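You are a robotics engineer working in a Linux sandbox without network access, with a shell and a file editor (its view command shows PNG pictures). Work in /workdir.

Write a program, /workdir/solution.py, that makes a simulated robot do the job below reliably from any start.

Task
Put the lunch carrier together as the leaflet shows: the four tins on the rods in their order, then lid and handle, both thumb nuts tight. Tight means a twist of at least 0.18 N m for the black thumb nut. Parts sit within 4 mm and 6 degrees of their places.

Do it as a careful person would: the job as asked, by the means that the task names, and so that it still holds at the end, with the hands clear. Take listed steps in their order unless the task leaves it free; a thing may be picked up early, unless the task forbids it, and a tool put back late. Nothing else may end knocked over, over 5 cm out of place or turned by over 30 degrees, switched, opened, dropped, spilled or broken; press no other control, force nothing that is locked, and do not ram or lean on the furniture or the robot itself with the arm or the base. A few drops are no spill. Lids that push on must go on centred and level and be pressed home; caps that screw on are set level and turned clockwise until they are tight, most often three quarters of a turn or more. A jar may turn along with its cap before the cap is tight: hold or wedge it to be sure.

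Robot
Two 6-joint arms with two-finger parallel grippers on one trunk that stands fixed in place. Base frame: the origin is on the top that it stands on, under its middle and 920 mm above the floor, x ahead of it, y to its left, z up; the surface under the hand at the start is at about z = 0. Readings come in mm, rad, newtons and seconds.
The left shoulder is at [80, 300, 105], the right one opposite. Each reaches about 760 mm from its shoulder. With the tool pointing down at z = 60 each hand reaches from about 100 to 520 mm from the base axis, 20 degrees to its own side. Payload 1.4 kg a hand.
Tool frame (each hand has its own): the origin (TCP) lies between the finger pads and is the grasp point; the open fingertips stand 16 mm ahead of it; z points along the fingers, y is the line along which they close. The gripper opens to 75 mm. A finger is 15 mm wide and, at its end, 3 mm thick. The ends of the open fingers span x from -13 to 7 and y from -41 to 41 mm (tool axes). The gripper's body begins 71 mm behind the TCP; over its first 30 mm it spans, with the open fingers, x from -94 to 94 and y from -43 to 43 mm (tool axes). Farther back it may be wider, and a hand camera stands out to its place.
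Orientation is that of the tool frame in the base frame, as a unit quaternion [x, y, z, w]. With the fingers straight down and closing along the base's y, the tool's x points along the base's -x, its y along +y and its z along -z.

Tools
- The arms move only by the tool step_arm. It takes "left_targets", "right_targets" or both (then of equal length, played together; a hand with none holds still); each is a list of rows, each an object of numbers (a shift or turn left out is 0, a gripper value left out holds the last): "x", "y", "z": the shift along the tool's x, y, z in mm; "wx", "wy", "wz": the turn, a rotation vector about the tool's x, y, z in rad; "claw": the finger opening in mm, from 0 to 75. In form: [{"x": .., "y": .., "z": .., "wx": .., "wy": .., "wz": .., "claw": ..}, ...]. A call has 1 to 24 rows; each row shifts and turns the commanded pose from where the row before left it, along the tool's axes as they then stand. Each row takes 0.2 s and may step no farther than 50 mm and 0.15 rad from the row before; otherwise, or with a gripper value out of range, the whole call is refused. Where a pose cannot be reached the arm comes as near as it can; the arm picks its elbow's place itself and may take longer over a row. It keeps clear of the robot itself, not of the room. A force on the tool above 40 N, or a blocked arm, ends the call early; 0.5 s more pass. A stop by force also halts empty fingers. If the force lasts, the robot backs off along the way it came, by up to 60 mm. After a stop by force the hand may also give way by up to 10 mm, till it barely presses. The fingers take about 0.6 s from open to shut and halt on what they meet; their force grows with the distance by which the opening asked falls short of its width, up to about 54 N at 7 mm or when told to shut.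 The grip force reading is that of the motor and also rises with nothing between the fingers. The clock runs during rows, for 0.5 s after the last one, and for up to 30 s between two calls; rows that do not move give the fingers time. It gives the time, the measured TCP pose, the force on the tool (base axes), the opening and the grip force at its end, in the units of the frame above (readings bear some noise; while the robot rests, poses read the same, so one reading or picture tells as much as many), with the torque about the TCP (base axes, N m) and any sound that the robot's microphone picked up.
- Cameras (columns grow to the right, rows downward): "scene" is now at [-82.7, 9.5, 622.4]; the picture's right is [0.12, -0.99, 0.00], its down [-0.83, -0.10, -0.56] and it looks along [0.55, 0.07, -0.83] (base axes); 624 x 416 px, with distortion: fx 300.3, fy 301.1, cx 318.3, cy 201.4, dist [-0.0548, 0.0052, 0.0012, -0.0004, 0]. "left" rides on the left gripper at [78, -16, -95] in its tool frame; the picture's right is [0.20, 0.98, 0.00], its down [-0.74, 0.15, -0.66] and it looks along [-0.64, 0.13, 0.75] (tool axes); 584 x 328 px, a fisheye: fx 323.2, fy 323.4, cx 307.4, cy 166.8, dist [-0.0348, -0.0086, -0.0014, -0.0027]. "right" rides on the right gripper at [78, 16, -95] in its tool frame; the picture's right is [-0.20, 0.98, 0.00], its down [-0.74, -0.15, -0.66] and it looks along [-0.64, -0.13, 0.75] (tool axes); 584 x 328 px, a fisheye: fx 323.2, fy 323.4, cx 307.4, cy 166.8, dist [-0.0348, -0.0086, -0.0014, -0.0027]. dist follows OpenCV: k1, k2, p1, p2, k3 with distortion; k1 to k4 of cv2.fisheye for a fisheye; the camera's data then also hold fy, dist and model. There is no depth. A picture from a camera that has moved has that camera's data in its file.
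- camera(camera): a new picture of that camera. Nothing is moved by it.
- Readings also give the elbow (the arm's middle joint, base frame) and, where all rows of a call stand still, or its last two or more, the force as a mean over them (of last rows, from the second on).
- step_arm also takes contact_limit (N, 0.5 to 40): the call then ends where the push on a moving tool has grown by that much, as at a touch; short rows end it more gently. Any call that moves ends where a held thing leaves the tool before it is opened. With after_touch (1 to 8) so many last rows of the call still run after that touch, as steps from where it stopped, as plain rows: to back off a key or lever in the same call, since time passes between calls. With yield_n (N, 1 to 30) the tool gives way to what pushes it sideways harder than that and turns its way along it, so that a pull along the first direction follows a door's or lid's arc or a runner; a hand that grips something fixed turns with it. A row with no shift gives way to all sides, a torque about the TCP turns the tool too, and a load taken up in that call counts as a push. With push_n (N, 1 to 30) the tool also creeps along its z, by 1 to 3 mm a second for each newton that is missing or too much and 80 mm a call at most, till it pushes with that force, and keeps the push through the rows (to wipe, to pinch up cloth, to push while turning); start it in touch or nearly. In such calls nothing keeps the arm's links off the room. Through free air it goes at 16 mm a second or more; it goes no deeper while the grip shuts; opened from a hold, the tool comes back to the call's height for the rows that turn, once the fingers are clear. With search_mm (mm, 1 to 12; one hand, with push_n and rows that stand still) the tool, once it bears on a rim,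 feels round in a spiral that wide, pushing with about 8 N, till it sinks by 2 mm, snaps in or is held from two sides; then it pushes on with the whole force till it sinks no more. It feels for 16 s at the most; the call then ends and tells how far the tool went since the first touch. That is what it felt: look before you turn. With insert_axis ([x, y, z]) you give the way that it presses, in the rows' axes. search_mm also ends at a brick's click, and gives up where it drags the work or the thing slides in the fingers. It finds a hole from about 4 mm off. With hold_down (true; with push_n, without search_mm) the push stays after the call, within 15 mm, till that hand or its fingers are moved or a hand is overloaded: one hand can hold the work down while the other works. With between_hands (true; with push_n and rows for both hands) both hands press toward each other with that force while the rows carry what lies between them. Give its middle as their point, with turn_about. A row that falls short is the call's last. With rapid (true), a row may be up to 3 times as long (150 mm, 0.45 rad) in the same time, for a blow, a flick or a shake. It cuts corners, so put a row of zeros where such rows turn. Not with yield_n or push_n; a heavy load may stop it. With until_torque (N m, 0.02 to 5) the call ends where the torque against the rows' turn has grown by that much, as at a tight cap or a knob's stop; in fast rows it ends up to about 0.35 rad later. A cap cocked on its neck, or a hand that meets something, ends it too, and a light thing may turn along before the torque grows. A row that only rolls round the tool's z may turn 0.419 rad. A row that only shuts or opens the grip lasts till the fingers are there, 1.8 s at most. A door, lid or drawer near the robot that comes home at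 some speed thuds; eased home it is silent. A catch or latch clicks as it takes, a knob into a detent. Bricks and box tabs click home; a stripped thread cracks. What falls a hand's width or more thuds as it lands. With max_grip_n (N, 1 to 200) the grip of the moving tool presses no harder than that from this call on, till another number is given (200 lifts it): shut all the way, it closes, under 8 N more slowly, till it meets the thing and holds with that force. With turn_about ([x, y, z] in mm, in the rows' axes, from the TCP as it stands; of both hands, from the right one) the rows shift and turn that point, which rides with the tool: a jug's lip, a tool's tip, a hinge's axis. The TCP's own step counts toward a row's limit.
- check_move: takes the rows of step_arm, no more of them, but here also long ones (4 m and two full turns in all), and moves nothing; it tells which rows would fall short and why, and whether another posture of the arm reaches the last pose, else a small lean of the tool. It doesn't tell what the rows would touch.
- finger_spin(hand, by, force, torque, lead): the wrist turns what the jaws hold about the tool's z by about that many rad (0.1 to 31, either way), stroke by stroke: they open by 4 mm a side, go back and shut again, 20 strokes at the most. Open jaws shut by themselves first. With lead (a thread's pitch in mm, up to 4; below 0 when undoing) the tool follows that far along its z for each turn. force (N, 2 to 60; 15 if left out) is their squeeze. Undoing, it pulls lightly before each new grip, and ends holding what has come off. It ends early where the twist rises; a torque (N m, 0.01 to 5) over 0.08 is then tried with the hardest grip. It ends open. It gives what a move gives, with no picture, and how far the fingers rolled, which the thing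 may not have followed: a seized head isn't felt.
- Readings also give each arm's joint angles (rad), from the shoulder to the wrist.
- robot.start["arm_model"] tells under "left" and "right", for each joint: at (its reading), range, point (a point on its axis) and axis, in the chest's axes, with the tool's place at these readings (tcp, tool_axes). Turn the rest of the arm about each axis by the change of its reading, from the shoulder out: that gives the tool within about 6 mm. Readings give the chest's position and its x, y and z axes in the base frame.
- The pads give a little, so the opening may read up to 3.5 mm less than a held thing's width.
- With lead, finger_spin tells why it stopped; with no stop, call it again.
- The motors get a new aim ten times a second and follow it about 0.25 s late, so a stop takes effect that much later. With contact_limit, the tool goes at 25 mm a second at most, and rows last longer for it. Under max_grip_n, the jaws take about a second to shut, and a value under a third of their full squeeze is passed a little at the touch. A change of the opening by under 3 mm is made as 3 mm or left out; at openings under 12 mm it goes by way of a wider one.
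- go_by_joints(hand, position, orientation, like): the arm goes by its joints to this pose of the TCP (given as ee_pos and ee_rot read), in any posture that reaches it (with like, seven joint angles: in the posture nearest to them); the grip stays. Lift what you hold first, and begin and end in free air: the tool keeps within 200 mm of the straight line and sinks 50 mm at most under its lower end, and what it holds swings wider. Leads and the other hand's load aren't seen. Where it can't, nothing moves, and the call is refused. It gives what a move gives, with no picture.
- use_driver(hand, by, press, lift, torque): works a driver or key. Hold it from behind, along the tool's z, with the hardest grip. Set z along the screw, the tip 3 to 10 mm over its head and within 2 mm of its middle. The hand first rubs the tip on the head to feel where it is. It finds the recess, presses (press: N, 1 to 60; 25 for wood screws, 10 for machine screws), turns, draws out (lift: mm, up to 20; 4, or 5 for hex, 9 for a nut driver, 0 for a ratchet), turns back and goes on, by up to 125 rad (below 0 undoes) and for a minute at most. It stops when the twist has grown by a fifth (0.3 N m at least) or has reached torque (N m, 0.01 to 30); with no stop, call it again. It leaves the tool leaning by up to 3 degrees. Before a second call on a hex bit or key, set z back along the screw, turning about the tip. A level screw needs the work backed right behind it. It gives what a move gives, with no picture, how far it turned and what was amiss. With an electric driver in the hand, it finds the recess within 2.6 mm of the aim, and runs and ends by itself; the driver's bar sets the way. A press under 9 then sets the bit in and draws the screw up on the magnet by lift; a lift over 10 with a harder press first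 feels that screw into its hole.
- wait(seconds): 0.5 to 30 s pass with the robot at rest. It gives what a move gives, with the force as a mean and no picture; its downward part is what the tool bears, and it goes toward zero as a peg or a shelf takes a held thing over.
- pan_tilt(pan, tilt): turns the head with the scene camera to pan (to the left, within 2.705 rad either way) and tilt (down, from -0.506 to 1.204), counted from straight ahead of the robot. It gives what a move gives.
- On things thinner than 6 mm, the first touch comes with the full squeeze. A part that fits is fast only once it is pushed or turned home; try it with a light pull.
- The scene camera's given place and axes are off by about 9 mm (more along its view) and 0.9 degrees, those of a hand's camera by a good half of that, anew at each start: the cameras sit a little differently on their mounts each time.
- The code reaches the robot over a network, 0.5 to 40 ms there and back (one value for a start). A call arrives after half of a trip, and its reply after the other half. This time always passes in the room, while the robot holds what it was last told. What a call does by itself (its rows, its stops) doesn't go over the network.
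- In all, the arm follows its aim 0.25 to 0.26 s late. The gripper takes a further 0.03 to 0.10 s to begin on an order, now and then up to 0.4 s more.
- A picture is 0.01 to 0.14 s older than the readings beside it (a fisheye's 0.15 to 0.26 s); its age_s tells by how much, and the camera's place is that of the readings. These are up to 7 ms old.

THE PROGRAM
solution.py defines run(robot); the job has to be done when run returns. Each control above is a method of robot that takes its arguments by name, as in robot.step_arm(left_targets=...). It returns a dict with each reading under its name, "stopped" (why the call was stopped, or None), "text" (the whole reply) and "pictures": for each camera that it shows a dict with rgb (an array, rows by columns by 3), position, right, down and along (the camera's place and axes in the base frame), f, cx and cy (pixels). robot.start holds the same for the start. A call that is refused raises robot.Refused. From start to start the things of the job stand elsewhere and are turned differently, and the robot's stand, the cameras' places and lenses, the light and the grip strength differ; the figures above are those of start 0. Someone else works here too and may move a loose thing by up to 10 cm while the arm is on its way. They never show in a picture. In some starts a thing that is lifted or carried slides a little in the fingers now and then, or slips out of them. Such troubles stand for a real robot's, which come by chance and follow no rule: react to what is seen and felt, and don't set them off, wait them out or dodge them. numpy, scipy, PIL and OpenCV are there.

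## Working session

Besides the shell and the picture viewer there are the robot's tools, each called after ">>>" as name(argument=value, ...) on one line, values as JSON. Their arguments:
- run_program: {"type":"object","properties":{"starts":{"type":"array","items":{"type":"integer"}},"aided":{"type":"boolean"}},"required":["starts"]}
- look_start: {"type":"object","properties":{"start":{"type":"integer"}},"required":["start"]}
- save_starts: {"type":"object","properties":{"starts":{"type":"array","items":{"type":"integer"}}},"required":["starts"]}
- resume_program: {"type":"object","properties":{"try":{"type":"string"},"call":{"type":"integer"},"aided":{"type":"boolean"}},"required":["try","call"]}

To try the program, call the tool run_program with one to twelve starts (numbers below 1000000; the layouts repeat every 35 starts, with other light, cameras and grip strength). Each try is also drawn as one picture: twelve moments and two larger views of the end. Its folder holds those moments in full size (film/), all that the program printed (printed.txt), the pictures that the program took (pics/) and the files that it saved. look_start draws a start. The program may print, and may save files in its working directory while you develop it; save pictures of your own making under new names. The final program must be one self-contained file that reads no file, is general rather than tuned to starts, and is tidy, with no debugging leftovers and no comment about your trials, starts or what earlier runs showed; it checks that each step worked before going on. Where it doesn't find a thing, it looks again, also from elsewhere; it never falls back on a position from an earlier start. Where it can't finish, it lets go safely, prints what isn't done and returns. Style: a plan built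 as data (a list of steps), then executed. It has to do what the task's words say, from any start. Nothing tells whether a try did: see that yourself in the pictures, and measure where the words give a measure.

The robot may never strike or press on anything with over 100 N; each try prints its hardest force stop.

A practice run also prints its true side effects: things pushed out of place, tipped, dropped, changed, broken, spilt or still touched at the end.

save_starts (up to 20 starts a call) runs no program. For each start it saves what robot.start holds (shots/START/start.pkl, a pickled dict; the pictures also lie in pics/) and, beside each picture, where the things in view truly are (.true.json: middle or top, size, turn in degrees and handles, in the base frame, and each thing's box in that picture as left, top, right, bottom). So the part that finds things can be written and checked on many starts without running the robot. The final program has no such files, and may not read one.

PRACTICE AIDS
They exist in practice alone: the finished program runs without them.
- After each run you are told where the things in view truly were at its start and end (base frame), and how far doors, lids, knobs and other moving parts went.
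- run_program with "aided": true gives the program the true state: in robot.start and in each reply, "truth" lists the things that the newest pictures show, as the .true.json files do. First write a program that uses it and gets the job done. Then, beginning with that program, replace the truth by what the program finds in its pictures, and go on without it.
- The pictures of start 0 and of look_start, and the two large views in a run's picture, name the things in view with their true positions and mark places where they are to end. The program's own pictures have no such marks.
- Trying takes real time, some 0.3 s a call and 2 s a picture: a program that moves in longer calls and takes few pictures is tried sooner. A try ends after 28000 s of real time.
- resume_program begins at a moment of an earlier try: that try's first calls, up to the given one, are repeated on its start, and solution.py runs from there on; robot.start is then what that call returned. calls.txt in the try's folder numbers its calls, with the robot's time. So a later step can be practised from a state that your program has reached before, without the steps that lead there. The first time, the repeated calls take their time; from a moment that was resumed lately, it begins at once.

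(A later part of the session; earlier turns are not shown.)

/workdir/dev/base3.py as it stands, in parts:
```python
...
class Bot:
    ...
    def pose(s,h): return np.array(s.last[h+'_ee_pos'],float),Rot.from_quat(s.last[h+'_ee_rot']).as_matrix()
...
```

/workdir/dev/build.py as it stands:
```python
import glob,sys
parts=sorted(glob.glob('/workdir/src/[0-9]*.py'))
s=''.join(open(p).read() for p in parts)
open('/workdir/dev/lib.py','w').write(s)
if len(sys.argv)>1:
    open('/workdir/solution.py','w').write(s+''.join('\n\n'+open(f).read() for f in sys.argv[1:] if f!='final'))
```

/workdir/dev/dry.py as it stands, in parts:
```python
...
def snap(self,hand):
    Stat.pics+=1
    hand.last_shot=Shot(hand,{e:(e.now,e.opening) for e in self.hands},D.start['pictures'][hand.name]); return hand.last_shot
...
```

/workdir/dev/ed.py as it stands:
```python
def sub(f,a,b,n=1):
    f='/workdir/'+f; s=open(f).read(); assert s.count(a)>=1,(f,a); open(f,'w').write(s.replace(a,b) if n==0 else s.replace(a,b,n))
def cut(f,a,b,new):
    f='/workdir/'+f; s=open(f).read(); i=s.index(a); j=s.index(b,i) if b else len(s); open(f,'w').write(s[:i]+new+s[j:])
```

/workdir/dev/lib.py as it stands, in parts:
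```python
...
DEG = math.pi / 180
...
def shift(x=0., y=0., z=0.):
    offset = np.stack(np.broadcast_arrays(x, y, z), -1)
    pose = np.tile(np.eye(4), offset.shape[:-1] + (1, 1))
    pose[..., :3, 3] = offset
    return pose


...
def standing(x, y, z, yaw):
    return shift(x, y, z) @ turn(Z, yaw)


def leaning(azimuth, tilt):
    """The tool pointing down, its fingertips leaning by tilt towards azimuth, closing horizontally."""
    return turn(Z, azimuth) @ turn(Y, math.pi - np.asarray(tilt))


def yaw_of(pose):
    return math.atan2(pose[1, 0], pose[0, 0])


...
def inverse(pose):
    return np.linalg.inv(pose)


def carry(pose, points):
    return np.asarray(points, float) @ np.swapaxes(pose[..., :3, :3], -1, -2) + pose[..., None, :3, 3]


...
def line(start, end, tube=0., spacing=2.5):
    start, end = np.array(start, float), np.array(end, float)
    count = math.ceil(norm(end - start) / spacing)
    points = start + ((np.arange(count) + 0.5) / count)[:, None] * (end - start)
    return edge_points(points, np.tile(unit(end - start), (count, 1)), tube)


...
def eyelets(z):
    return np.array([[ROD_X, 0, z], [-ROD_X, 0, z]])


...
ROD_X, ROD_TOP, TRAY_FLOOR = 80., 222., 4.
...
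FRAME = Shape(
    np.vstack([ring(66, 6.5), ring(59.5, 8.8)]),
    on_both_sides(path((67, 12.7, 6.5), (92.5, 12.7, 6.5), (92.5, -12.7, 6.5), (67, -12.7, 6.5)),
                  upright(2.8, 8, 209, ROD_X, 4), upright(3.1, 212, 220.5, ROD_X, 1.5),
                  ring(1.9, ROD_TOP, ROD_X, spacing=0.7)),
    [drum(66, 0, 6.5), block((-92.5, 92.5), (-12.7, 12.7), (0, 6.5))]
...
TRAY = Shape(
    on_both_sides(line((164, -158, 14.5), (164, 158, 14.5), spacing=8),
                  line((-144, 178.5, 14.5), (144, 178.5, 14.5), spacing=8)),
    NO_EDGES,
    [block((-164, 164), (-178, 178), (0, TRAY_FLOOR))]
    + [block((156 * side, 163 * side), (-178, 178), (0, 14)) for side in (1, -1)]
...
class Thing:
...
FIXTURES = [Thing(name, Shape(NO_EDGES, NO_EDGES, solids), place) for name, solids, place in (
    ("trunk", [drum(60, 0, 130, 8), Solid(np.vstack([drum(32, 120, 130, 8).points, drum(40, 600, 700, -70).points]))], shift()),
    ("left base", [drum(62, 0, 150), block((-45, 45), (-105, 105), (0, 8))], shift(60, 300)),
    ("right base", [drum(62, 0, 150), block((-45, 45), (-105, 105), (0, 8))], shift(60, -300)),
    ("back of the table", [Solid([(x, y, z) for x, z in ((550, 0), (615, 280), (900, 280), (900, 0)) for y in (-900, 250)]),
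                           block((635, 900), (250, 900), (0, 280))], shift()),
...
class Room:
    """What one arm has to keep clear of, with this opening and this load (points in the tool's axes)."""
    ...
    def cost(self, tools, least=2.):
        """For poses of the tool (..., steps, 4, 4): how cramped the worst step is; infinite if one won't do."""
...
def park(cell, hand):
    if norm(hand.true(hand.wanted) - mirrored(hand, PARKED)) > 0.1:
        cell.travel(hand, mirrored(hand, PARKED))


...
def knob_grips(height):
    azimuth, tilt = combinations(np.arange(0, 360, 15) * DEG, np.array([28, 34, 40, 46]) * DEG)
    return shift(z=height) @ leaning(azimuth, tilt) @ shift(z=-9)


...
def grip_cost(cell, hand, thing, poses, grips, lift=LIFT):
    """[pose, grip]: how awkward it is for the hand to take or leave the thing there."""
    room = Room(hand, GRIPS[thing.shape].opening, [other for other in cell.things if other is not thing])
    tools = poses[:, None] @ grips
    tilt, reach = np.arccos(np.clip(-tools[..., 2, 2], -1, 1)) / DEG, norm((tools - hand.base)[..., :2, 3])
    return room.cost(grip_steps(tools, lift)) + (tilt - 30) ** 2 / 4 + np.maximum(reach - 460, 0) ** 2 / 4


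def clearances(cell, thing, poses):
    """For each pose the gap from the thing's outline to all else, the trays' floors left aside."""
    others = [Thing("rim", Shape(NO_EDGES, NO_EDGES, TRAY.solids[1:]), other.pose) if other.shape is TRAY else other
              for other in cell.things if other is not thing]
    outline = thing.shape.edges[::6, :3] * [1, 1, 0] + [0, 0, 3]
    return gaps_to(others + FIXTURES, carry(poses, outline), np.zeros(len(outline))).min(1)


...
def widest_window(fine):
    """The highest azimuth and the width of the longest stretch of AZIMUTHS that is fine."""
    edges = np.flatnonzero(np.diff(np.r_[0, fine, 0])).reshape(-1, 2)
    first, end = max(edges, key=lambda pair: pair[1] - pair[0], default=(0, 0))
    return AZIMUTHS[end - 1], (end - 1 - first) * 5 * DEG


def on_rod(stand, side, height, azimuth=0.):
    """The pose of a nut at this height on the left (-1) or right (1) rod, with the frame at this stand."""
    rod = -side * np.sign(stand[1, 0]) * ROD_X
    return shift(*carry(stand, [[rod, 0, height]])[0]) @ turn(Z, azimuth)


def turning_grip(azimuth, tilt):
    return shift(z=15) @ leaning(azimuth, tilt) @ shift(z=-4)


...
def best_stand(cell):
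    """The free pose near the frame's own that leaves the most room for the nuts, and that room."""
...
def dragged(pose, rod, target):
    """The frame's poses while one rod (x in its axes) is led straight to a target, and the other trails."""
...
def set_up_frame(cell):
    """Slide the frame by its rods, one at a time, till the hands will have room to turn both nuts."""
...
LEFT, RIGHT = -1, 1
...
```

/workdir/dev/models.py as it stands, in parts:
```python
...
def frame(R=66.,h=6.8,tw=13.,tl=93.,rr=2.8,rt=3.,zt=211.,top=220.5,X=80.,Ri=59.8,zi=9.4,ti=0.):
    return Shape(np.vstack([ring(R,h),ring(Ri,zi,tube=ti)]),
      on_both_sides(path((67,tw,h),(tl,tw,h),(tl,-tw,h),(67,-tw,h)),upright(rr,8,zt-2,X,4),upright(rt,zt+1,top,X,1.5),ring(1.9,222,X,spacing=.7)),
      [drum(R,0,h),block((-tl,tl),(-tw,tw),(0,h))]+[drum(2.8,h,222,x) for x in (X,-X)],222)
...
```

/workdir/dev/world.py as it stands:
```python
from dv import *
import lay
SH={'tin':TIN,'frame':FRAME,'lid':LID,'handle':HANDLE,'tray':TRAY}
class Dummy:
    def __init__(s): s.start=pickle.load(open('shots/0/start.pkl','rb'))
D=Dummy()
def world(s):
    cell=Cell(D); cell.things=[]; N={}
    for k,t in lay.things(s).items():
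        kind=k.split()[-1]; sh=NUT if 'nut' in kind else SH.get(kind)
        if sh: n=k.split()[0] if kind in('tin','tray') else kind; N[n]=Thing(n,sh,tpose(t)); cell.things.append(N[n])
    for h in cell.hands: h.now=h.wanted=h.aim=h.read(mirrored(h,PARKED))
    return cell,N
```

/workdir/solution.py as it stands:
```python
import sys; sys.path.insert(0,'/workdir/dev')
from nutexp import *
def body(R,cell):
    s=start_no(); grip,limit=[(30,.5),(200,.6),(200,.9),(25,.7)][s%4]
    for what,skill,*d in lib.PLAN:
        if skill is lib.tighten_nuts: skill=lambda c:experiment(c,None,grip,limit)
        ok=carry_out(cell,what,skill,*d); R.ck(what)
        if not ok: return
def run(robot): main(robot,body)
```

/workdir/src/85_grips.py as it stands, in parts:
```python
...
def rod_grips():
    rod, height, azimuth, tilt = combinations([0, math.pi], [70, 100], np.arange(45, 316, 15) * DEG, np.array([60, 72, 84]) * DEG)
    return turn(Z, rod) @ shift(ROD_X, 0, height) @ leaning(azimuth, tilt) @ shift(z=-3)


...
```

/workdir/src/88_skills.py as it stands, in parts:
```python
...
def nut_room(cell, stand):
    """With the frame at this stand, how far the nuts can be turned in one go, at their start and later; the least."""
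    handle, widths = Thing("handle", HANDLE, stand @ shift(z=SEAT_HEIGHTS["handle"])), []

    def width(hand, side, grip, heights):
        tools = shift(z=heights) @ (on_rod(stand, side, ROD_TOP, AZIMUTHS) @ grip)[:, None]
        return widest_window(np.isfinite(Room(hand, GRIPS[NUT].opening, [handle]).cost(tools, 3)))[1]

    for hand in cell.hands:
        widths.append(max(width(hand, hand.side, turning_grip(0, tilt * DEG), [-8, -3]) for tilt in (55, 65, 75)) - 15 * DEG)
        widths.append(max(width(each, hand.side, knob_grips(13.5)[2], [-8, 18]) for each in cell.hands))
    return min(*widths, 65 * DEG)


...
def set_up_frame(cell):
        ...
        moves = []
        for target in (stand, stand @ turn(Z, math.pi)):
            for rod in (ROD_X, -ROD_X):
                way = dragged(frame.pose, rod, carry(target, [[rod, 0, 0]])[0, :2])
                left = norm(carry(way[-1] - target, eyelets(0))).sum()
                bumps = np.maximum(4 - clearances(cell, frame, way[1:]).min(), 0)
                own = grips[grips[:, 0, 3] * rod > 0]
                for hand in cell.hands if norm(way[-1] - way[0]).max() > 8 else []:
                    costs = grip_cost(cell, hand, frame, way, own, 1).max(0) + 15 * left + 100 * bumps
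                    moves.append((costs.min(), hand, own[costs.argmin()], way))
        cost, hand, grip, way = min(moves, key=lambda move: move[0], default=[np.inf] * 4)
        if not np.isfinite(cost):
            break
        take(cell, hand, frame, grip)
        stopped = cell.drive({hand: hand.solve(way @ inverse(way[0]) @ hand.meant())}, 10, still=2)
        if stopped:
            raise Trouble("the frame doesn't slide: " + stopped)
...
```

```bash
cd /workdir && cat > dev/nr.py <<'E'
from world import *
def W(hand,side,grip,stand,hs):
    handle=Thing("handle", HANDLE, stand @ shift(z=SEAT_HEIGHTS["handle"]))
    tools = shift(z=hs)@(on_rod(stand, side, ROD_TOP, AZIMUTHS) @ grip)[:,None]
    return widest_window(np.isfinite(Room(hand, GRIPS[NUT].opening, [handle]).cost(tools, 3)))[1]/DEG
for s in (1,9,10,23,24,29,31,34):
    cell,N=world(s); st=N['frame'].pose
    print(s,st[:2,3].round(),' | '.join(h.name[0]+' T '+' '.join('%3d'%W(h,h.side,turning_grip(0,t*DEG),st,[-8,-3]) for t in (45,55,65,75,85))+' S '+' '.join('%3d/%3d'%tuple(W(e,h.side,knob_grips(13.5)[k],st,[-8,18]) for e in cell.hands) for k in (1,2,3)) for h in cell.hands))
E
OMP_NUM_THREADS=1 python3 dev/nr.py
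```

```text
1 [359. 202.] l T  29  59  50  29  20 S  29/ -5  45/ -5  50/ -5 | r T  40  85 100 115 119 S  -5/ -5   0/ -5  10/ 45
9 [395. 152.] l T  10  45  50  59  59 S  10/ -5  25/ -5  35/ -5 | r T  75 115 125 130 135 S   0/ -5  20/ 50  29/ 80
10 [345. 215.] l T  14  45  45  29  20 S  14/ -5  29/ -5  40/ -5 | r T  55  95 115 125 135 S  -5/ -5  10/ -5  20/ 55
23 [438.  47.] l T  55  90  95 105 105 S  50/ -5  70/ -5  80/ -5 | r T  29  70  85  95  95 S  -5/ -5  -5/ 40  -5/ 59
24 [432. 107.] l T  35  70  80  85  90 S  35/ -5  55/ -5  59/ -5 | r T  40  80 100 105 115 S  -5/ -5  -5/ 25   0/ 65
29 [352. 190.] l T  35  65  40  20  14 S  35/ -5  50/ -5  59/ -5 | r T  40  85  95 110 115 S  -5/ -5  -5/ -5   5/ 55
31 [406. 149.] l T  25  59  70  80  75 S  29/ -5  50/ -5  55/ -5 | r T  45  90 100 115 119 S  -5/ -5   0/ -5  10/ 65
34 [354. 215.] l T  20  50  50  29  20 S  20/ -5  35/ -5  45/ -5 | r T  45  95 105 125 125 S  -5/ -5  10/ -5  14/ 40
```

```bash
cd /workdir && sed -i 's/knob_grips(13.5)\[2\], \[-8, 18\]/knob_grips(13.5)[3], [-8, 18]/' src/88_skills.py && python3 dev/build.py && export OMP_NUM_THREADS=1 && (ONLY=1 python3 dev/dry.py $(seq 0 2 34) > /tmp/a.txt 2>&1 & ONLY=1 python3 dev/dry.py $(seq 1 2 33) > /tmp/b.txt 2>&1; wait; sort -n /tmp/a.txt /tmp/b.txt | sed 's/FAIL  *dry//')
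```

```text
0 [367 165] R-5 fr:l [m11 8s park] fr:l R60 y98 FAIL   | 58s robot 6 pics 19s cpu
1 [359 202] R45 R45 y95 FAIL   | 0s robot 2 pics 0s cpu
2 [397  87] R65 R65 y90 FAIL   | 0s robot 2 pics 0s cpu
3 [338  94] R5 fr:l R45 y63 FAIL   | 27s robot 4 pics 7s cpu
4 [389 129] R-10 fr:l fr:l R65 y100 FAIL   | 62s robot 6 pics 9s cpu
5 [346  94] R-5 fr:l fr:r R65 y101 FAIL   | 63s robot 6 pics 9s cpu
6 [386  87] R-5 fr:l fr:l R65 y101 FAIL   | 63s robot 6 pics 14s cpu
7 [365 162] R0 fr:l fr:l R60 y99 FAIL   | 58s robot 6 pics 9s cpu
8 [344 227] R-5 fr:l fr:l R35 y85 FAIL   | 60s robot 6 pics 9s cpu
9 [369 136] R35 fr:l R55 y86 FAIL   | 27s robot 4 pics 8s cpu
10 [344 185] R30 fr:l fr:l R50 y99 FAIL   | 56s robot 6 pics 19s cpu
11 [396  92] R65 R65 y88 FAIL   | 0s robot 2 pics 0s cpu
12 [339 105] R-5 fr:l fr:l R65 y96 FAIL   | 63s robot 6 pics 8s cpu
13 [389  94] R-5 fr:l fr:l R65 y100 FAIL   | 62s robot 6 pics 12s cpu
14 [354  83] R65 R65 y86 FAIL   | 0s robot 2 pics 0s cpu
15 [349 120] R-5 fr:l fr:r R65 y103 FAIL   | 65s robot 6 pics 12s cpu
16 [403  74] R65 R65 y97 FAIL   | 0s robot 2 pics 0s cpu
17 [338 107] R-5 fr:l fr:l fr:l fr:l fr:l R20 y142 FAIL   | 164s robot 12 pics 20s cpu
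18 [295  42] R65 R65 y90 FAIL   | 0s robot 2 pics 0s cpu
19 [297 182] R-20 fr:l fr:l fr:l fr:l fr:l FAIL the frame can't be stood so that both rods are in reach set_up_frame | 161s robot 12 pics 40s cpu
20 [273 191] R-20 fr:l fr:l fr:l [m11 7s park] fr:l fr:l FAIL the frame can't be stood so that both rods are in reach set_up_frame | 164s robot 12 pics 29s cpu
21 [390 118] R-5 fr:l fr:l R65 y101 FAIL   | 62s robot 6 pics 17s cpu
22 [379 140] R-5 fr:l fr:l fr:l R60 y90 FAIL   | 99s robot 8 pics 13s cpu
23 [438  47] R60 R60 y101 FAIL   | 0s robot 2 pics 0s cpu
24 [432 107] R60 R60 y92 FAIL   | 0s robot 2 pics 0s cpu
25 [385 131] R-5 fr:l fr:l R65 y98 FAIL   | 59s robot 6 pics 11s cpu
26 [343  71] R65 R65 y104 FAIL   | 0s robot 2 pics 0s cpu
27 [349 111] R-5 fr:l fr:l R65 y96 FAIL   | 68s robot 6 pics 14s cpu
28 [389 107] R-5 fr:l fr:l R65 y100 FAIL   | 62s robot 6 pics 9s cpu
29 [352 190] R50 R50 y100 FAIL   | 0s robot 2 pics 0s cpu
30 [385  96] R65 R65 y90 FAIL   | 0s robot 2 pics 0s cpu
31 [406 149] R55 R55 y89 FAIL   | 0s robot 2 pics 0s cpu
32 [385  61] R-5 fr:l fr:l R65 y87 FAIL   | 63s robot 6 pics 11s cpu
33 [353  90] R-5 fr:l R45 y127 FAIL   | 30s robot 4 pics 4s cpu
34 [368 185] R35 fr:l R50 y98 FAIL   | 28s robot 4 pics 5s cpu
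```

```bash
cd /workdir && cat > dev/top.py <<'E'
from dry import *
def draw(cell,ways=()):
    im=np.full((520,700,3),255,np.uint8); P=lambda p:(int(350-(p[1]-100)*0.6),int(500-p[0]*0.75*0.8))
    for t in cell.things+FIXTURES[:3]:
        for s in t.shape.solids:
            p=carry(t.pose,s.points); h=cv2.convexHull(np.array([P(q) for q in p])); cv2.polylines(im,[h],True,(200,0,0) if t.shape is FRAME else (0,0,0) if t.shape is not TRAY else (170,170,170),1)
    for k,w in enumerate(ways):
        a,b=carry(w,eyelets(0)); cv2.line(im,P(a),P(b),(0,0,255) if k else (0,160,0),2); cv2.circle(im,P(w[:3,3]),int(66*.6),(0,0,255) if k else (0,160,0),1)
    return im[80:]
ims=[]
for s in map(int,sys.argv[1:]):
    cell,N=world(s); cell.frame=N['frame']
    for h in cell.hands: h.claw=h.opening=20; snap(cell,h)
    st,r=best_stand(cell); print(s,st[:2,3],yaw_of(st)/DEG,r/DEG); ws=[st]
    lib.look_again=lambda cell:[park(cell,h) for h in cell.hands]+[ws.append(cell.frame.pose),print('  ',cell.frame.pose[:2,3].round(),round(yaw_of(cell.frame.pose)/DEG))]
    f0=cell.frame.pose
    try: set_up_frame(cell)
    except Trouble as e: print(e)
    cell.frame.pose=f0
    ims.append(draw(cell,ws))
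while len(ims)%2: ims.append(ims[0]*0)
cv2.imwrite('/tmp/top.png',np.vstack([np.hstack(ims[i:i+2]) for i in range(0,len(ims),2)]))
E
OMP_NUM_THREADS=1 python3 dev/top.py 17 19 20 8
```

```text
17 [388. 138.] 100.0 65.0
   [339. 109.] -38
   [296. 200.] 12
   [339. 108.] -38
   [296. 198.] 13
   [338. 107.] -37
19 [344. 209.] 100.0 40.0
   [298. 183.] 139
   [251. 277.] -172
   [297. 182.] 139
   [251. 276.] -171
   [297. 182.] 140
the frame can't be stood so that both rods are in reach
20 [344. 223.] 85.0 35.0
   [273. 192.] 143
   [275. 278.] -162
   [273. 192.] 143
   [275. 278.] -162
   [273. 191.] 143
the frame can't be stood so that both rods are in reach
8 [344. 227.] 85.0 35.0
   [312. 223.] 108
   [344. 227.] 85
```

View /tmp/top.png

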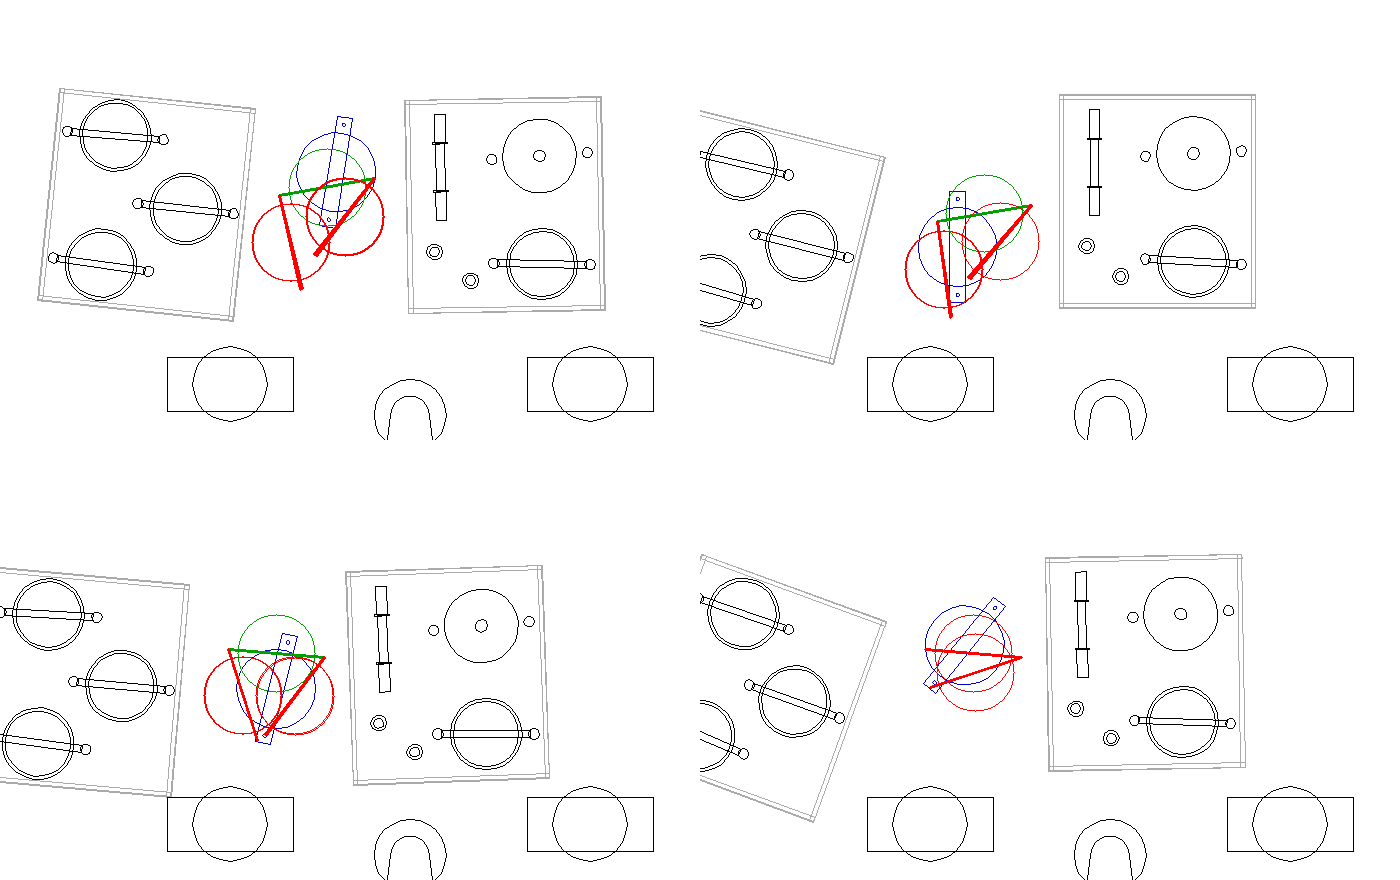

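```bash
cd /workdir && cat > dev/nr3.py <<'E'
from dry import *
for s,p,st in ((17,(339,109,-38),(388,138,100)),(19,(298,183,139),(344,209,100)),(20,(273,192,143),(344,223,85))):
    cell,N=world(s); f=cell.frame=N['frame']; f.pose=standing(p[0],p[1],0,p[2]*DEG); stand=standing(st[0],st[1],0,st[2]*DEG)
    rod=ROD_X*-np.sign(f.pose[0,0]); tgt=on_rod(stand,LEFT,0)[:2,3]
    way=dragged(f.pose,rod,tgt); print(s,carry(f.pose,[[rod,0,0]]).round(),tgt.round(),'clear',clearances(cell,f,way).round())
    for h,t in ((70,60),(100,60),(70,72),(70,84),(140,60),(170,50),(200,45),(200,30),(200,15)):
        az=np.arange(0,360,15)*DEG
        g=shift(rod,0,h)@leaning(az,t*DEG)@shift(z=-3)
        out=[]
        for hand in cell.hands:
            room=Room(hand,44,[o for o in cell.things if o is not f])
            c=grip_cost(cell,hand,f,way,g,1)
            tr=shift(*carry(way,[[rod,0,0]])[:,0].T)@inverse(shift(*carry(f.pose,[[rod,0,0]])[0]))@f.pose
            c2=grip_cost(cell,hand,f,tr,g,1)
            out.append('%s each %s along %d transl %d'%(hand.name[0],np.isfinite(c).sum(1),np.isfinite(c.max(0)).sum(),np.isfinite(c2.max(0)).sum()))
        print('  ',h,t,' | '.join(out))
E
OMP_NUM_THREADS=1 python3 dev/nr3.py
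```

```text
17 [[276. 158.   0.]] [374. 217.] clear [38. 36. 33. 32. 32. 35. 40.]
   70 60 l each [4 5 4 4 4 5 6] along 0 transl 2 | r each [9 9 9 8 7 7 7] along 6 transl 6
   100 60 l each [4 6 5 5 6 8 7] along 0 transl 4 | r each [9 9 8 8 7 7 6] along 6 transl 7
   70 72 l each [0 0 0 0 0 0 0] along 0 transl 0 | r each [0 0 0 0 0 0 0] along 0 transl 0
   70 84 l each [0 0 0 0 0 0 0] along 0 transl 0 | r each [0 0 0 0 0 0 0] along 0 transl 0
   140 60 l each [3 4 4 5 6 6 7] along 0 transl 2 | r each [9 9 8 8 7 6 6] along 6 transl 6
   170 50 l each [5 4 7 8 7 8 8] along 1 transl 4 | r each [8 7 6 7 6 5 3] along 3 transl 4
   200 45 l each [6 7 7 7 7 8 7] along 3 transl 6 | r each [6 5 4 3 2 0 0] along 0 transl 0
   200 30 l each [5 5 6 6 5 6 6] along 1 transl 4 | r each [0 0 0 0 0 0 0] along 0 transl 0
   200 15 l each [0 0 0 0 0 0 0] along 0 transl 0 | r each [0 0 0 0 0 0 0] along 0 transl 0
19 [[238. 235.   0.]] [330. 288.] clear [31. 28. 26. 25. 27. 30. 34.]
   70 60 l each [1 2 2 4 2 4 5] along 0 transl 0 | r each [8 7 8 7 6 7 6] along 5 transl 5
   100 60 l each [0 0 1 3 3 4 6] along 0 transl 0 | r each [8 7 8 7 6 6 6] along 5 transl 5
   70 72 l each [0 0 0 0 0 0 0] along 0 transl 0 | r each [0 0 0 0 0 0 0] along 0 transl 0
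   70 84 l each [0 0 0 0 0 0 0] along 0 transl 0 | r each [0 0 0 0 0 0 0] along 0 transl 0
   140 60 l each [0 0 0 2 2 4 4] along 0 transl 0 | r each [8 7 7 6 6 5 4] along 4 transl 5
   170 50 l each [0 0 1 2 4 6 6] along 0 transl 0 | r each [6 5 5 4 1 0 0] along 0 transl 0
   200 45 l each [0 1 3 3 5 6 7] along 0 transl 0 | r each [3 0 0 0 0 0 0] along 0 transl 0
   200 30 l each [2 3 4 4 5 6 5] along 0 transl 2 | r each [0 0 0 0 0 0 0] along 0 transl 0
   200 15 l each [0 0 0 0 0 0 0] along 0 transl 0 | r each [0 0 0 0 0 0 0] along 0 transl 0
20 [[209. 240.   0.]] [351. 303.] clear [27. 20. 15. 13. 15. 20. 28.]
   70 60 l each [0 0 2 2 3 3 4] along 0 transl 0 | r each [7 8 8 7 6 6 5] along 4 transl 5
   100 60 l each [0 0 0 2 4 4 6] along 0 transl 0 | r each [7 7 8 7 6 5 4] along 3 transl 4
   70 72 l each [0 0 0 0 0 0 0] along 0 transl 0 | r each [0 0 0 0 0 0 0] along 0 transl 0
   70 84 l each [0 0 0 0 0 0 0] along 0 transl 0 | r each [0 0 0 0 0 0 0] along 0 transl 0
   140 60 l each [0 0 0 1 2 4 5] along 0 transl 0 | r each [7 7 7 7 6 5 3] along 3 transl 3
   170 50 l each [0 0 0 2 3 6 7] along 0 transl 0 | r each [6 5 4 3 0 0 0] along 0 transl 0
   200 45 l each [0 0 1 3 6 6 7] along 0 transl 0 | r each [4 0 0 0 0 0 0] along 0 transl 0
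   200 30 l each [0 1 3 4 5 6 5] along 0 transl 0 | r each [0 0 0 0 0 0 0] along 0 transl 0
   200 15 l each [0 0 0 0 0 0 0] along 0 transl 0 | r each [0 0 0 0 0 0 0] along 0 transl 0
```

```bash
cd /workdir && PYTHONPATH=dev python3 - <<'E'
from ed import *
sub('src/88_skills.py','costs = grip_cost(cell, hand, frame, way, own, 1).max(0) + 15 * left + 100 * bumps','costs = np.sqrt(grip_cost(cell, hand, frame, way, own, 1).max(0)) + 0.6 * left + 4 * bumps')
sub('src/85_grips.py','[70, 100], np.arange(45, 316, 15) * DEG, np.array([60, 72, 84]) * DEG)','[70, 100], np.arange(30, 331, 15) * DEG, np.array([58, 66]) * DEG)')
E
python3 dev/build.py && export OMP_NUM_THREADS=1 && (ONLY=1 python3 dev/dry.py $(seq 0 2 34) > /tmp/a.txt 2>&1 & ONLY=1 python3 dev/dry.py $(seq 1 2 33) > /tmp/b.txt 2>&1; wait; sort -n /tmp/a.txt /tmp/b.txt | sed 's/FAIL  *|//' | grep fr:)
```

```text
0 [367 165] R-5 fr:l fr:l [m17 8s park] R60 y98  64s robot 6 pics 20s cpu
3 [338  94] R5 fr:l R45 y63  28s robot 4 pics 6s cpu
4 [389 129] R-10 fr:l fr:l R65 y100  59s robot 6 pics 14s cpu
5 [346  94] R-5 fr:l fr:r R65 y101  67s robot 6 pics 12s cpu
6 [386  87] R-5 fr:l fr:l R65 y101  61s robot 6 pics 14s cpu
7 [365 162] R0 fr:l fr:l R60 y99  58s robot 6 pics 9s cpu
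8 [344 227] R-5 fr:l fr:l R35 y85  61s robot 6 pics 8s cpu
9 [369 136] R35 fr:l R55 y86  25s robot 4 pics 11s cpu
10 [344 185] R30 fr:l fr:l R50 y99  53s robot 6 pics 23s cpu
12 [349 107] R-5 fr:l fr:l R65 y96  66s robot 6 pics 18s cpu
13 [389  94] R-5 fr:l fr:l R65 y100  60s robot 6 pics 14s cpu
15 [349 120] R-5 fr:l fr:r R65 y103  67s robot 6 pics 9s cpu
17 [390 138] R-5 fr:l fr:r R60 y101  62s robot 6 pics 9s cpu
19 [346 209] R-20 fr:l fr:r [m17 9s park] R40 y101  72s robot 6 pics 25s cpu
20 [350 223] R-20 fr:l fr:r [m11 9s park] R35 y89  75s robot 6 pics 14s cpu
21 [390 118] R-5 fr:l fr:l R65 y101  62s robot 6 pics 20s cpu
22 [370 140] R-5 fr:l fr:r R60 y103  63s robot 6 pics 6s cpu
25 [385 131] R-5 fr:l fr:l R65 y98  63s robot 6 pics 9s cpu
27 [349 111] R-5 fr:l fr:l R65 y96  66s robot 6 pics 18s cpu
28 [389 107] R-5 fr:l fr:l R65 y100  61s robot 6 pics 14s cpu
32 [385  61] R-5 fr:l fr:l R65 y87  63s robot 6 pics 10s cpu
33 [353  90] R-5 fr:l R45 y127  29s robot 4 pics 6s cpu
34 [368 185] R35 fr:l R50 y98  27s robot 4 pics 5s cpu
```

```bash
cd /workdir && (OMP_NUM_THREADS=1 nohup python3 dev/dry.py $(seq 0 34) > /tmp/dry_all.txt 2>&1 &) ; ls runs | tail -12; for r in runs/023*; do echo $r; grep -a 'checkpoint' $r/printed.txt | grep -a 'nuts\|nut' ; done; cat src/50_fit.py
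```

```text
019_start5
020_start5
021_start5
022_start5
023_start1
023_start11
023_start14
023_start18
023_start2
023_start4
023_start8
023_start9
runs/023_start1
== checkpoint 850 start the left nut t=1896 real=2314
== checkpoint 1433 start the right nut t=3043 real=3710
== checkpoint 1433 nuts on t=3043 real=3710
== checkpoint 1453 at nuts t=3088 real=3743
== checkpoint 1504 tighten both nuts t=3211 real=4053
runs/023_start11
== checkpoint 674 start the left nut t=1327 real=1674
== checkpoint 1129 start the right nut t=2240 real=2884
runs/023_start14
== checkpoint 817 start the left nut t=1730 real=2606
runs/023_start18
== checkpoint 570 start the left nut t=1207 real=1547
== checkpoint 624 start the right nut t=1308 real=1686
== checkpoint 624 nuts on t=1308 real=1686
== checkpoint 645 at nuts t=1354 real=1722
== checkpoint 734 tighten both nuts t=1601 real=2602
runs/023_start2
== checkpoint 616 start the left nut t=1255 real=1570
== checkpoint 668 start the right nut t=1352 real=1709
== checkpoint 668 nuts on t=1352 real=1709
== checkpoint 688 at nuts t=1395 real=1744
== checkpoint 709 tighten both nuts t=1446 real=1924
runs/023_start4
== checkpoint 986 start the left nut t=2024 real=2359
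== checkpoint 1289 start the right nut t=2609 real=3073
runs/023_start8
runs/023_start9
== checkpoint 894 start the left nut t=1885 real=2267
== checkpoint 943 start the right nut t=1978 real=2426
== checkpoint 943 nuts on t=1978 real=2426
== checkpoint 964 at nuts t=2026 real=2474
== checkpoint 1026 tighten both nuts t=2182 real=2993


# ---------------------------------------------------------------- fitting shapes to the edges in pictures

@dataclass(eq=False)
class Thing:
    name: str
    shape: Shape
    pose: np.ndarray
    support: tuple = (0., 0.)     # the share of its body's and of its ends' edges that the last fit found
    seen: float = 0.              # the same for all its edges together


FINGER = [Solid([(x, y, z) for z, xs, thick in layers for x in xs for y in (0, thick)]) for layers in (
    ((16, (-6, 6), 3), (0, (-20, 7), 5.5), (-14, (-31, 8), 8.5)),
    ((-14, (-31, 8), 8.5), (-55, (-93, 10), 27), (-70, (-93, 10), 27)))]
PALM = [block((-95, 11), (-50, 50), (-88, -55)), block((-74, -14), (-30, 30), (-200, -88))]
CAMERA_SPREAD = np.r_[[0.12 * DEG] * 3, [0.8] * 3]


def hand_solids(tool, opening):
    """(pose, solid) for the two fingers and the palm."""
    fingers = [tool @ np.diag([1., side, 1, 1]) @ shift(y=opening / 2) for side in (1, -1)]
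    return [(pose, solid) for pose in fingers for solid in FINGER] + [(tool, solid) for solid in PALM]


def seen_edges(shot, thing, things):
    """The thing's edge points in the shot, unhidden: (their indices, places, pixels, normals in the picture)."""
    eye, edges = shot.pose[:3, 3], thing.shape.edges
    points, tangents = carry(thing.pose, edges[:, :3]), edges[:, 3:6] @ thing.pose[:3, :3].T
    across = np.cross(tangents, unit(points - eye))
    points = points + edges[:, 6:] * (unit(across) + edges[:, 6:] * np.cross(unit(across), tangents)
                                      / dot(points - eye, np.cross(tangents, unit(across)))[:, None])
    pixels = shot.project(points)
    index = np.flatnonzero((pixels > 4).all(1) & (pixels < np.array(shot.rgb.shape[1::-1]) - 5).all(1)
                           & (norm(across) > 0.2))
    screens = [(pose, solid, 2.) for pose, solid in shot.hands()]
    screens += [(other.pose, solid, -0.4) for other in things for solid in other.shape.solids]
    for pose, solid, grown in screens:
        local = carry(inverse(pose), np.vstack([eye, points[index]]))
        index = index[~solid.hides(local[0], local[1:], grown)]
    along = unit(shot.project(points[index] + 0.1 * tangents[index]) - pixels[index])
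    return index, points[index], pixels[index], along[:, ::-1] * [1, -1]


def sampled(image, pixels):
    pixels = pixels.astype(np.float32)
    return cv2.remap(image, pixels[..., 0], pixels[..., 1], cv2.INTER_LINEAR, borderMode=cv2.BORDER_REPLICATE)


def edge_candidates(shot, pixels, normals, reach):
    """The best few edges along each normal: their offsets in pixels and their strengths from 0 to 1."""
    offsets = np.arange(-reach, reach + 0.1, 0.5)
    tangents = normals[:, None, ::-1] * [1, -1]
    spots = pixels[:, None] + offsets[:, None] * normals[:, None]
    by_x, by_y = [sum(sampled(image, spots + side * tangents) for side in (-1.3, 0, 1.3)) / 3 for image in shot.gradients()]
    across = norm(by_x * normals[:, None, :1] + by_y * normals[:, None, 1:])
    aligned = across ** 2 / (norm(by_x) ** 2 + norm(by_y) ** 2 + 1e-9)
    before, here, after = across[:, :-2], across[:, 1:-1], across[:, 2:]
    strength = (here > before) * (here >= after) * here ** 2 / (here ** 2 + 0.035 ** 2) * aligned[:, 1:-1] ** 3
    offset = offsets[1:-1] + 0.25 * (after - before) / np.maximum(2 * here - before - after, 1e-9)
    best = np.argsort(-strength, 1)[:, :3 + int(reach // 4)]
    strength = np.take_along_axis(strength, best, 1)
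    return np.where(strength > 0, np.take_along_axis(offset, best, 1), 0), strength


def fit(shots, loose, things, reaches=(8, 4, 3), camera_trust=None):
    """Move the things in `loose` (thing: spread of its pose) till their edges lie on those in the shots.

    Each camera may shift too, as far as camera_trust (the inverse covariance of all their poses) allows.
    `things` are all that can hide an edge."""
    movers = list(loose) + shots
    start = [mover.pose for mover in movers]
    prior = np.diag(np.concatenate(list(loose.values()) + [CAMERA_SPREAD] * len(shots)) ** -2.)
    if camera_trust is not None:
        prior[6 * len(loose):, 6 * len(loose):] = camera_trust
    for reach in reaches:
        slopes, offsets, strengths, owners = [], [], [], []
        for s, shot in enumerate(shots, len(loose)):
            for t, thing in enumerate(loose):
                index, points, pixels, normals = seen_edges(shot, thing, things)
                if not len(index):
                    continue
                by_shift = dot(shot.project(points + 0.1 * np.eye(3)[:, None]) - pixels, normals).T / 0.1
                slope = np.zeros((len(index), len(movers), 6))
                for k, sign in ((t, 1), (s, -1)):
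                    slope[:, k] = sign * np.c_[np.cross(points - movers[k].pose[:3, 3], by_shift), by_shift]
                offset, strength = edge_candidates(shot, pixels, normals, reach)
                slopes.append(slope.reshape(len(index), -1))
                offsets.append(offset)
                strengths.append(strength)
                owners.append(2 * t + (index >= len(thing.shape.body)))
        if not slopes:
            raise Trouble("nothing of the %s is in view" % movers[0].name)
        slopes, offsets, strengths, owners = map(np.concatenate, (slopes, offsets, strengths, owners))
        moved = np.concatenate([step_between(a, mover.pose) for a, mover in zip(start, movers)])
        step = np.zeros(len(prior))
        for blur in np.geomspace(reach / 2.5, max(0.6, reach / 10), 12):
            likely = strengths * np.exp(-0.5 * ((offsets - (slopes @ step)[:, None]) / blur) ** 2)
            likely /= likely.sum(1, keepdims=True) + 0.15
            trust = 0.3 / (blur ** 2 + 0.3)
            normal = trust * (slopes.T * likely.sum(1)) @ slopes + prior
            step = np.linalg.solve(normal, trust * slopes.T @ dot(likely, offsets) - prior @ moved)
        for mover, own in zip(movers, step.reshape(-1, 6)):
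            mover.pose = nudged(mover.pose, own)
    found = (strengths * (np.abs(offsets - (slopes @ step)[:, None]) < 1)).max(1)
    hits, counts = np.bincount(owners, found, 2 * len(loose)), np.bincount(owners, minlength=2 * len(loose)) + 5
    for thing, own_hits, own_counts in zip(loose, hits.reshape(-1, 2), counts.reshape(-1, 2)):
        thing.support, thing.seen = tuple(own_hits / own_counts), own_hits.sum() / own_counts.sum()


def best_fit(shots, loose, things):
    """Fit with narrow and with wide searches, and keep what finds the most edges; returns whether all is there."""
    movers, results = list(loose) + shots, []
    start = [mover.pose for mover in movers]
    for reaches in ((4, 3, 2), (8, 5, 3, 2), (14, 9, 5, 3, 2), (22, 14, 9, 5, 3, 2)):
        for mover, pose in zip(movers, start):
            mover.pose = pose
        fit(shots, loose, things, reaches)
        results.append((sum(sum(thing.support) for thing in loose), [vars(mover).copy() for mover in movers]))
    for mover, state in zip(movers, max(results, key=lambda result: result[0])[1]):
        vars(mover).update(state)
    return all(thing.seen > 0.28 + 0.008 * min(norm((thing.pose - pose)[:3, 3]), 12) for thing, pose in zip(loose, start))
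```

```bash
cd /workdir && sed -n '/checkpoint 645/,$p' runs/023_start18/printed.txt | cut -c1-220 | grep -v '^ *$' | tr -s ' ' | head -50; cat /tmp/dry_all.txt
```

```text
== checkpoint 645 at nuts t=1354 real=1722
turners [('left', 55, -7, 90), ('right', 75, 100, 90)] grip 200 limit 0.9
 s0 90 [649] l a90.6 Tz0.07 o25.4 F[-4 -4 -1] m[ 0.7 -1.2 -0.7] | r a90.2 Tz0.12 o25.9 F[ 4 -4 -5] m[-0.7 -0.7 -1.5]
 T [('andle', [293.0, 42.0, 240.0], 90.0, 0), ('b nut', [292.0, 122.0, 228.0], -49.0, 0), ('b nut', [293.0, -38.0, 228.0], -78.0, 0)]
== checkpoint 651 open total 90 t=1366 real=1768
 s1 180 [655] l a89.9 Tz0.07 o25.4 F[-3 -3 0] m[ 2.1 -0.1 -1.2] | r a90.6 Tz0.01 o25.9 F[ 1 -1 -2] m[-0.6 -1.6 -0.6]
 s2 270 [660] l a89.5 Tz0.13 o25.2 F[-2 -3 0] m[ 2.2 0.3 -0.7] | r a90.5 Tz0.08 o25.9 F[ 3 -4 -4] m[-0.1 -1.2 0.1]
 s3 360 [665] l a89.7 Tz0.09 o25.2 F[-2 -3 -1] m[ 1.9 1.1 -0.5] | r a90.7 Tz0.07 o25.9 F[ 3 -4 -3] m[-0.8 -1.2 0.1]
 s4 450 [670] l a89.8 Tz0.11 o25.2 F[-1 -3 0] m[ 3. 1.3 -0.2] | r a90.6 Tz0.12 o25.9 F[ 3 -4 -2] m[-1. -1.9 -0.1]
 T [('andle', [291.0, 39.0, 240.0], 87.0, 0), ('b nut', [295.0, 119.0, 227.0], -51.0, 0), ('b nut', [288.0, -41.0, 227.0], -80.0, 0)]
== checkpoint 672 open total 450 t=1426 real=2003
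 s5 540 [676] l a89.6 Tz0.11 o25.2 F[-1 -2 0] m[ 3.8 1.1 -0.2] | r a90.4 Tz0.12 o25.9 F[ 3 -5 -4] m[-0.7 -2.2 1.2]
 s6 630 [681] l a89.4 Tz0.12 o25.2 F[ 1 -1 -1] m[ 3.8 2.4 -0.2] | r a90.8 Tz0.11 o25.7 F[ 3 -5 -2] m[-1.1 -2. 1.1]
 s7 720 [686] l a89.3 Tz0.16 o25.2 F[-1 -2 0] m[5.5 3.1 0.1] | r a91.1 Tz0.10 o25.7 F[ 3 -4 -3] m[-0.1 -2.8 1. ]
 s8 810 [691] l a89.4 Tz0.13 o25.2 F[-1 -2 -1] m[5.7 2.8 0.4] | r a91.1 Tz0.07 o25.7 F[ 2 -3 -1] m[-0.3 -3.5 1.1]
 T [('andle', [290.0, 34.0, 240.0], 84.0, 0), ('b nut', [299.0, 114.0, 226.0], -51.0, 0), ('b nut', [281.0, -45.0, 226.0], -87.0, 0)]
== checkpoint 693 open total 810 t=1487 real=2233
 s9 900 [697] l a89.3 Tz0.08 o25.2 F[-2 -2 -1] m[6. 3.3 1.3] | r a91.0 Tz0.10 o25.2 F[ 4 -5 -3] m[-0.6 -3.3 1.7]
 s10 990 [702] l a89.4 Tz0.12 o25.2 F[-2 -2 0] m[6.7 2.5 1.1] | r a90.6 Tz0.09 o25.0 F[ 4 -6 -4] m[-1.5 -3.1 0.3]
 s11 1080 [707] l a89.4 Tz0.08 o25.2 F[-2 -2 0] m[7.6 4.3 0.9] | r a91.2 Tz0.10 o24.7 F[ 4 -4 -4] m[-1.4 -3.9 1.4]
 s12 1170 [712] l a89.0 Tz0.15 o25.2 F[-2 -2 0] m[7.6 4.8 1.2] | r a91.2 Tz0.08 o25.0 F[ 3 -5 -5] m[-1.6 -3.5 1. ]
 T [('andle', [287.0, 29.0, 240.0], 78.0, 0), ('b nut', [302.0, 108.0, 225.0], -50.0, 0), ('b nut', [269.0, -49.0, 225.0], -96.0, 0)]
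== checkpoint 714 open total 1170 t=1547 real=2425
 s13 1260 [718] l a88.5 Tz0.11 o25.0 F[-2 -1 0] m[9.4 4.7 1.9] | r a91.4 Tz0.09 o24.5 F[ 3 -6 -4] m[-1.2 -4.9 0.5]
 s14 1275 [722] l a16.7 Tz0.10 o24.7 F[ 1 -6 1] m[2.8 0.1 2.1] | r a15.1 Tz0.12 o25.0 F[5 2 0] m[-1.7 0.6 0.4]
 s14 1290 [723] l a30.8 Tz0.09 o24.7 F[ 1 -2 0] m[3.1 2.2 1.8] | r a30.9 Tz0.08 o24.7 F[5 0 1] m[0. 0.5 0.4]
 s14 1305 [724] l a45.3 Tz0.11 o24.7 F[ 0 -1 -1] m[5.6 3.9 2.1] | r a46.2 Tz0.07 o24.5 F[ 3 -1 -4] m[-0.2 -1. 0.7]
 s14 1320 [725] l a59.5 Tz0.12 o24.7 F[ 0 -2 0] m[6.9 4.7 1.9] | r a61.2 Tz0.12 o24.5 F[ 4 -1 -2] m[ 0.2 -2.5 0.5]
 s14 1335 [726] l a73.8 Tz0.17 o24.7 F[ 6 -1 4] m[9.3 4.8 2.1] | r a76.8 Tz0.07 o24.5 F[ 3 -4 -4] m[-0.1 -4.5 0.7]
 s14 1350 [727] l a88.3 Tz0.10 o24.7 F[2 1 2] m[11.1 5. 2.1] | r a91.7 Tz0.07 o24.5 F[ 2 -6 -3] m[-0.2 -6.5 0.8]
 T [('andle', [287.0, 25.0, 240.0], 76.0, 0), ('b nut', [305.0, 103.0, 225.0], 130.0, 0), ('b nut', [266.0, -52.0, 225.0], 77.0, 0)]
== checkpoint 729 open total 1350 t=1590 real=2572
 [732] ['stopped in row 7 (left hand): the held thing left the tool; the commanded pose is now the measured one']
 s15 1365 stopped in row 7 (left hand): the held thing left the tool; the commanded pose is now the measured one [732] l a10.0 Tz-0.03 o0.0 F[0 0 0] m[0. 0. 0.] | r a8.3 Tz0.08 o24.7 F[ 1 4 -2] m[0. 0. 0.]
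== checkpoint 732 tight t=1600 real=2599
 T [('andle', [301.0, 23.0, 240.0], 66.0, 0), ('b nut', [334.0, 96.0, 225.0], 133.0, 0), ('b nut', [268.0, -50.0, 225.0], 70.0, 0)]
== checkpoint 734 let go t=1601 real=2602
Done: tighten both nuts
== checkpoint 734 tighten both nuts t=1601 real=2602
Done: take the hands clear
== checkpoint 743 take the hands clear t=1630 real=2630
```

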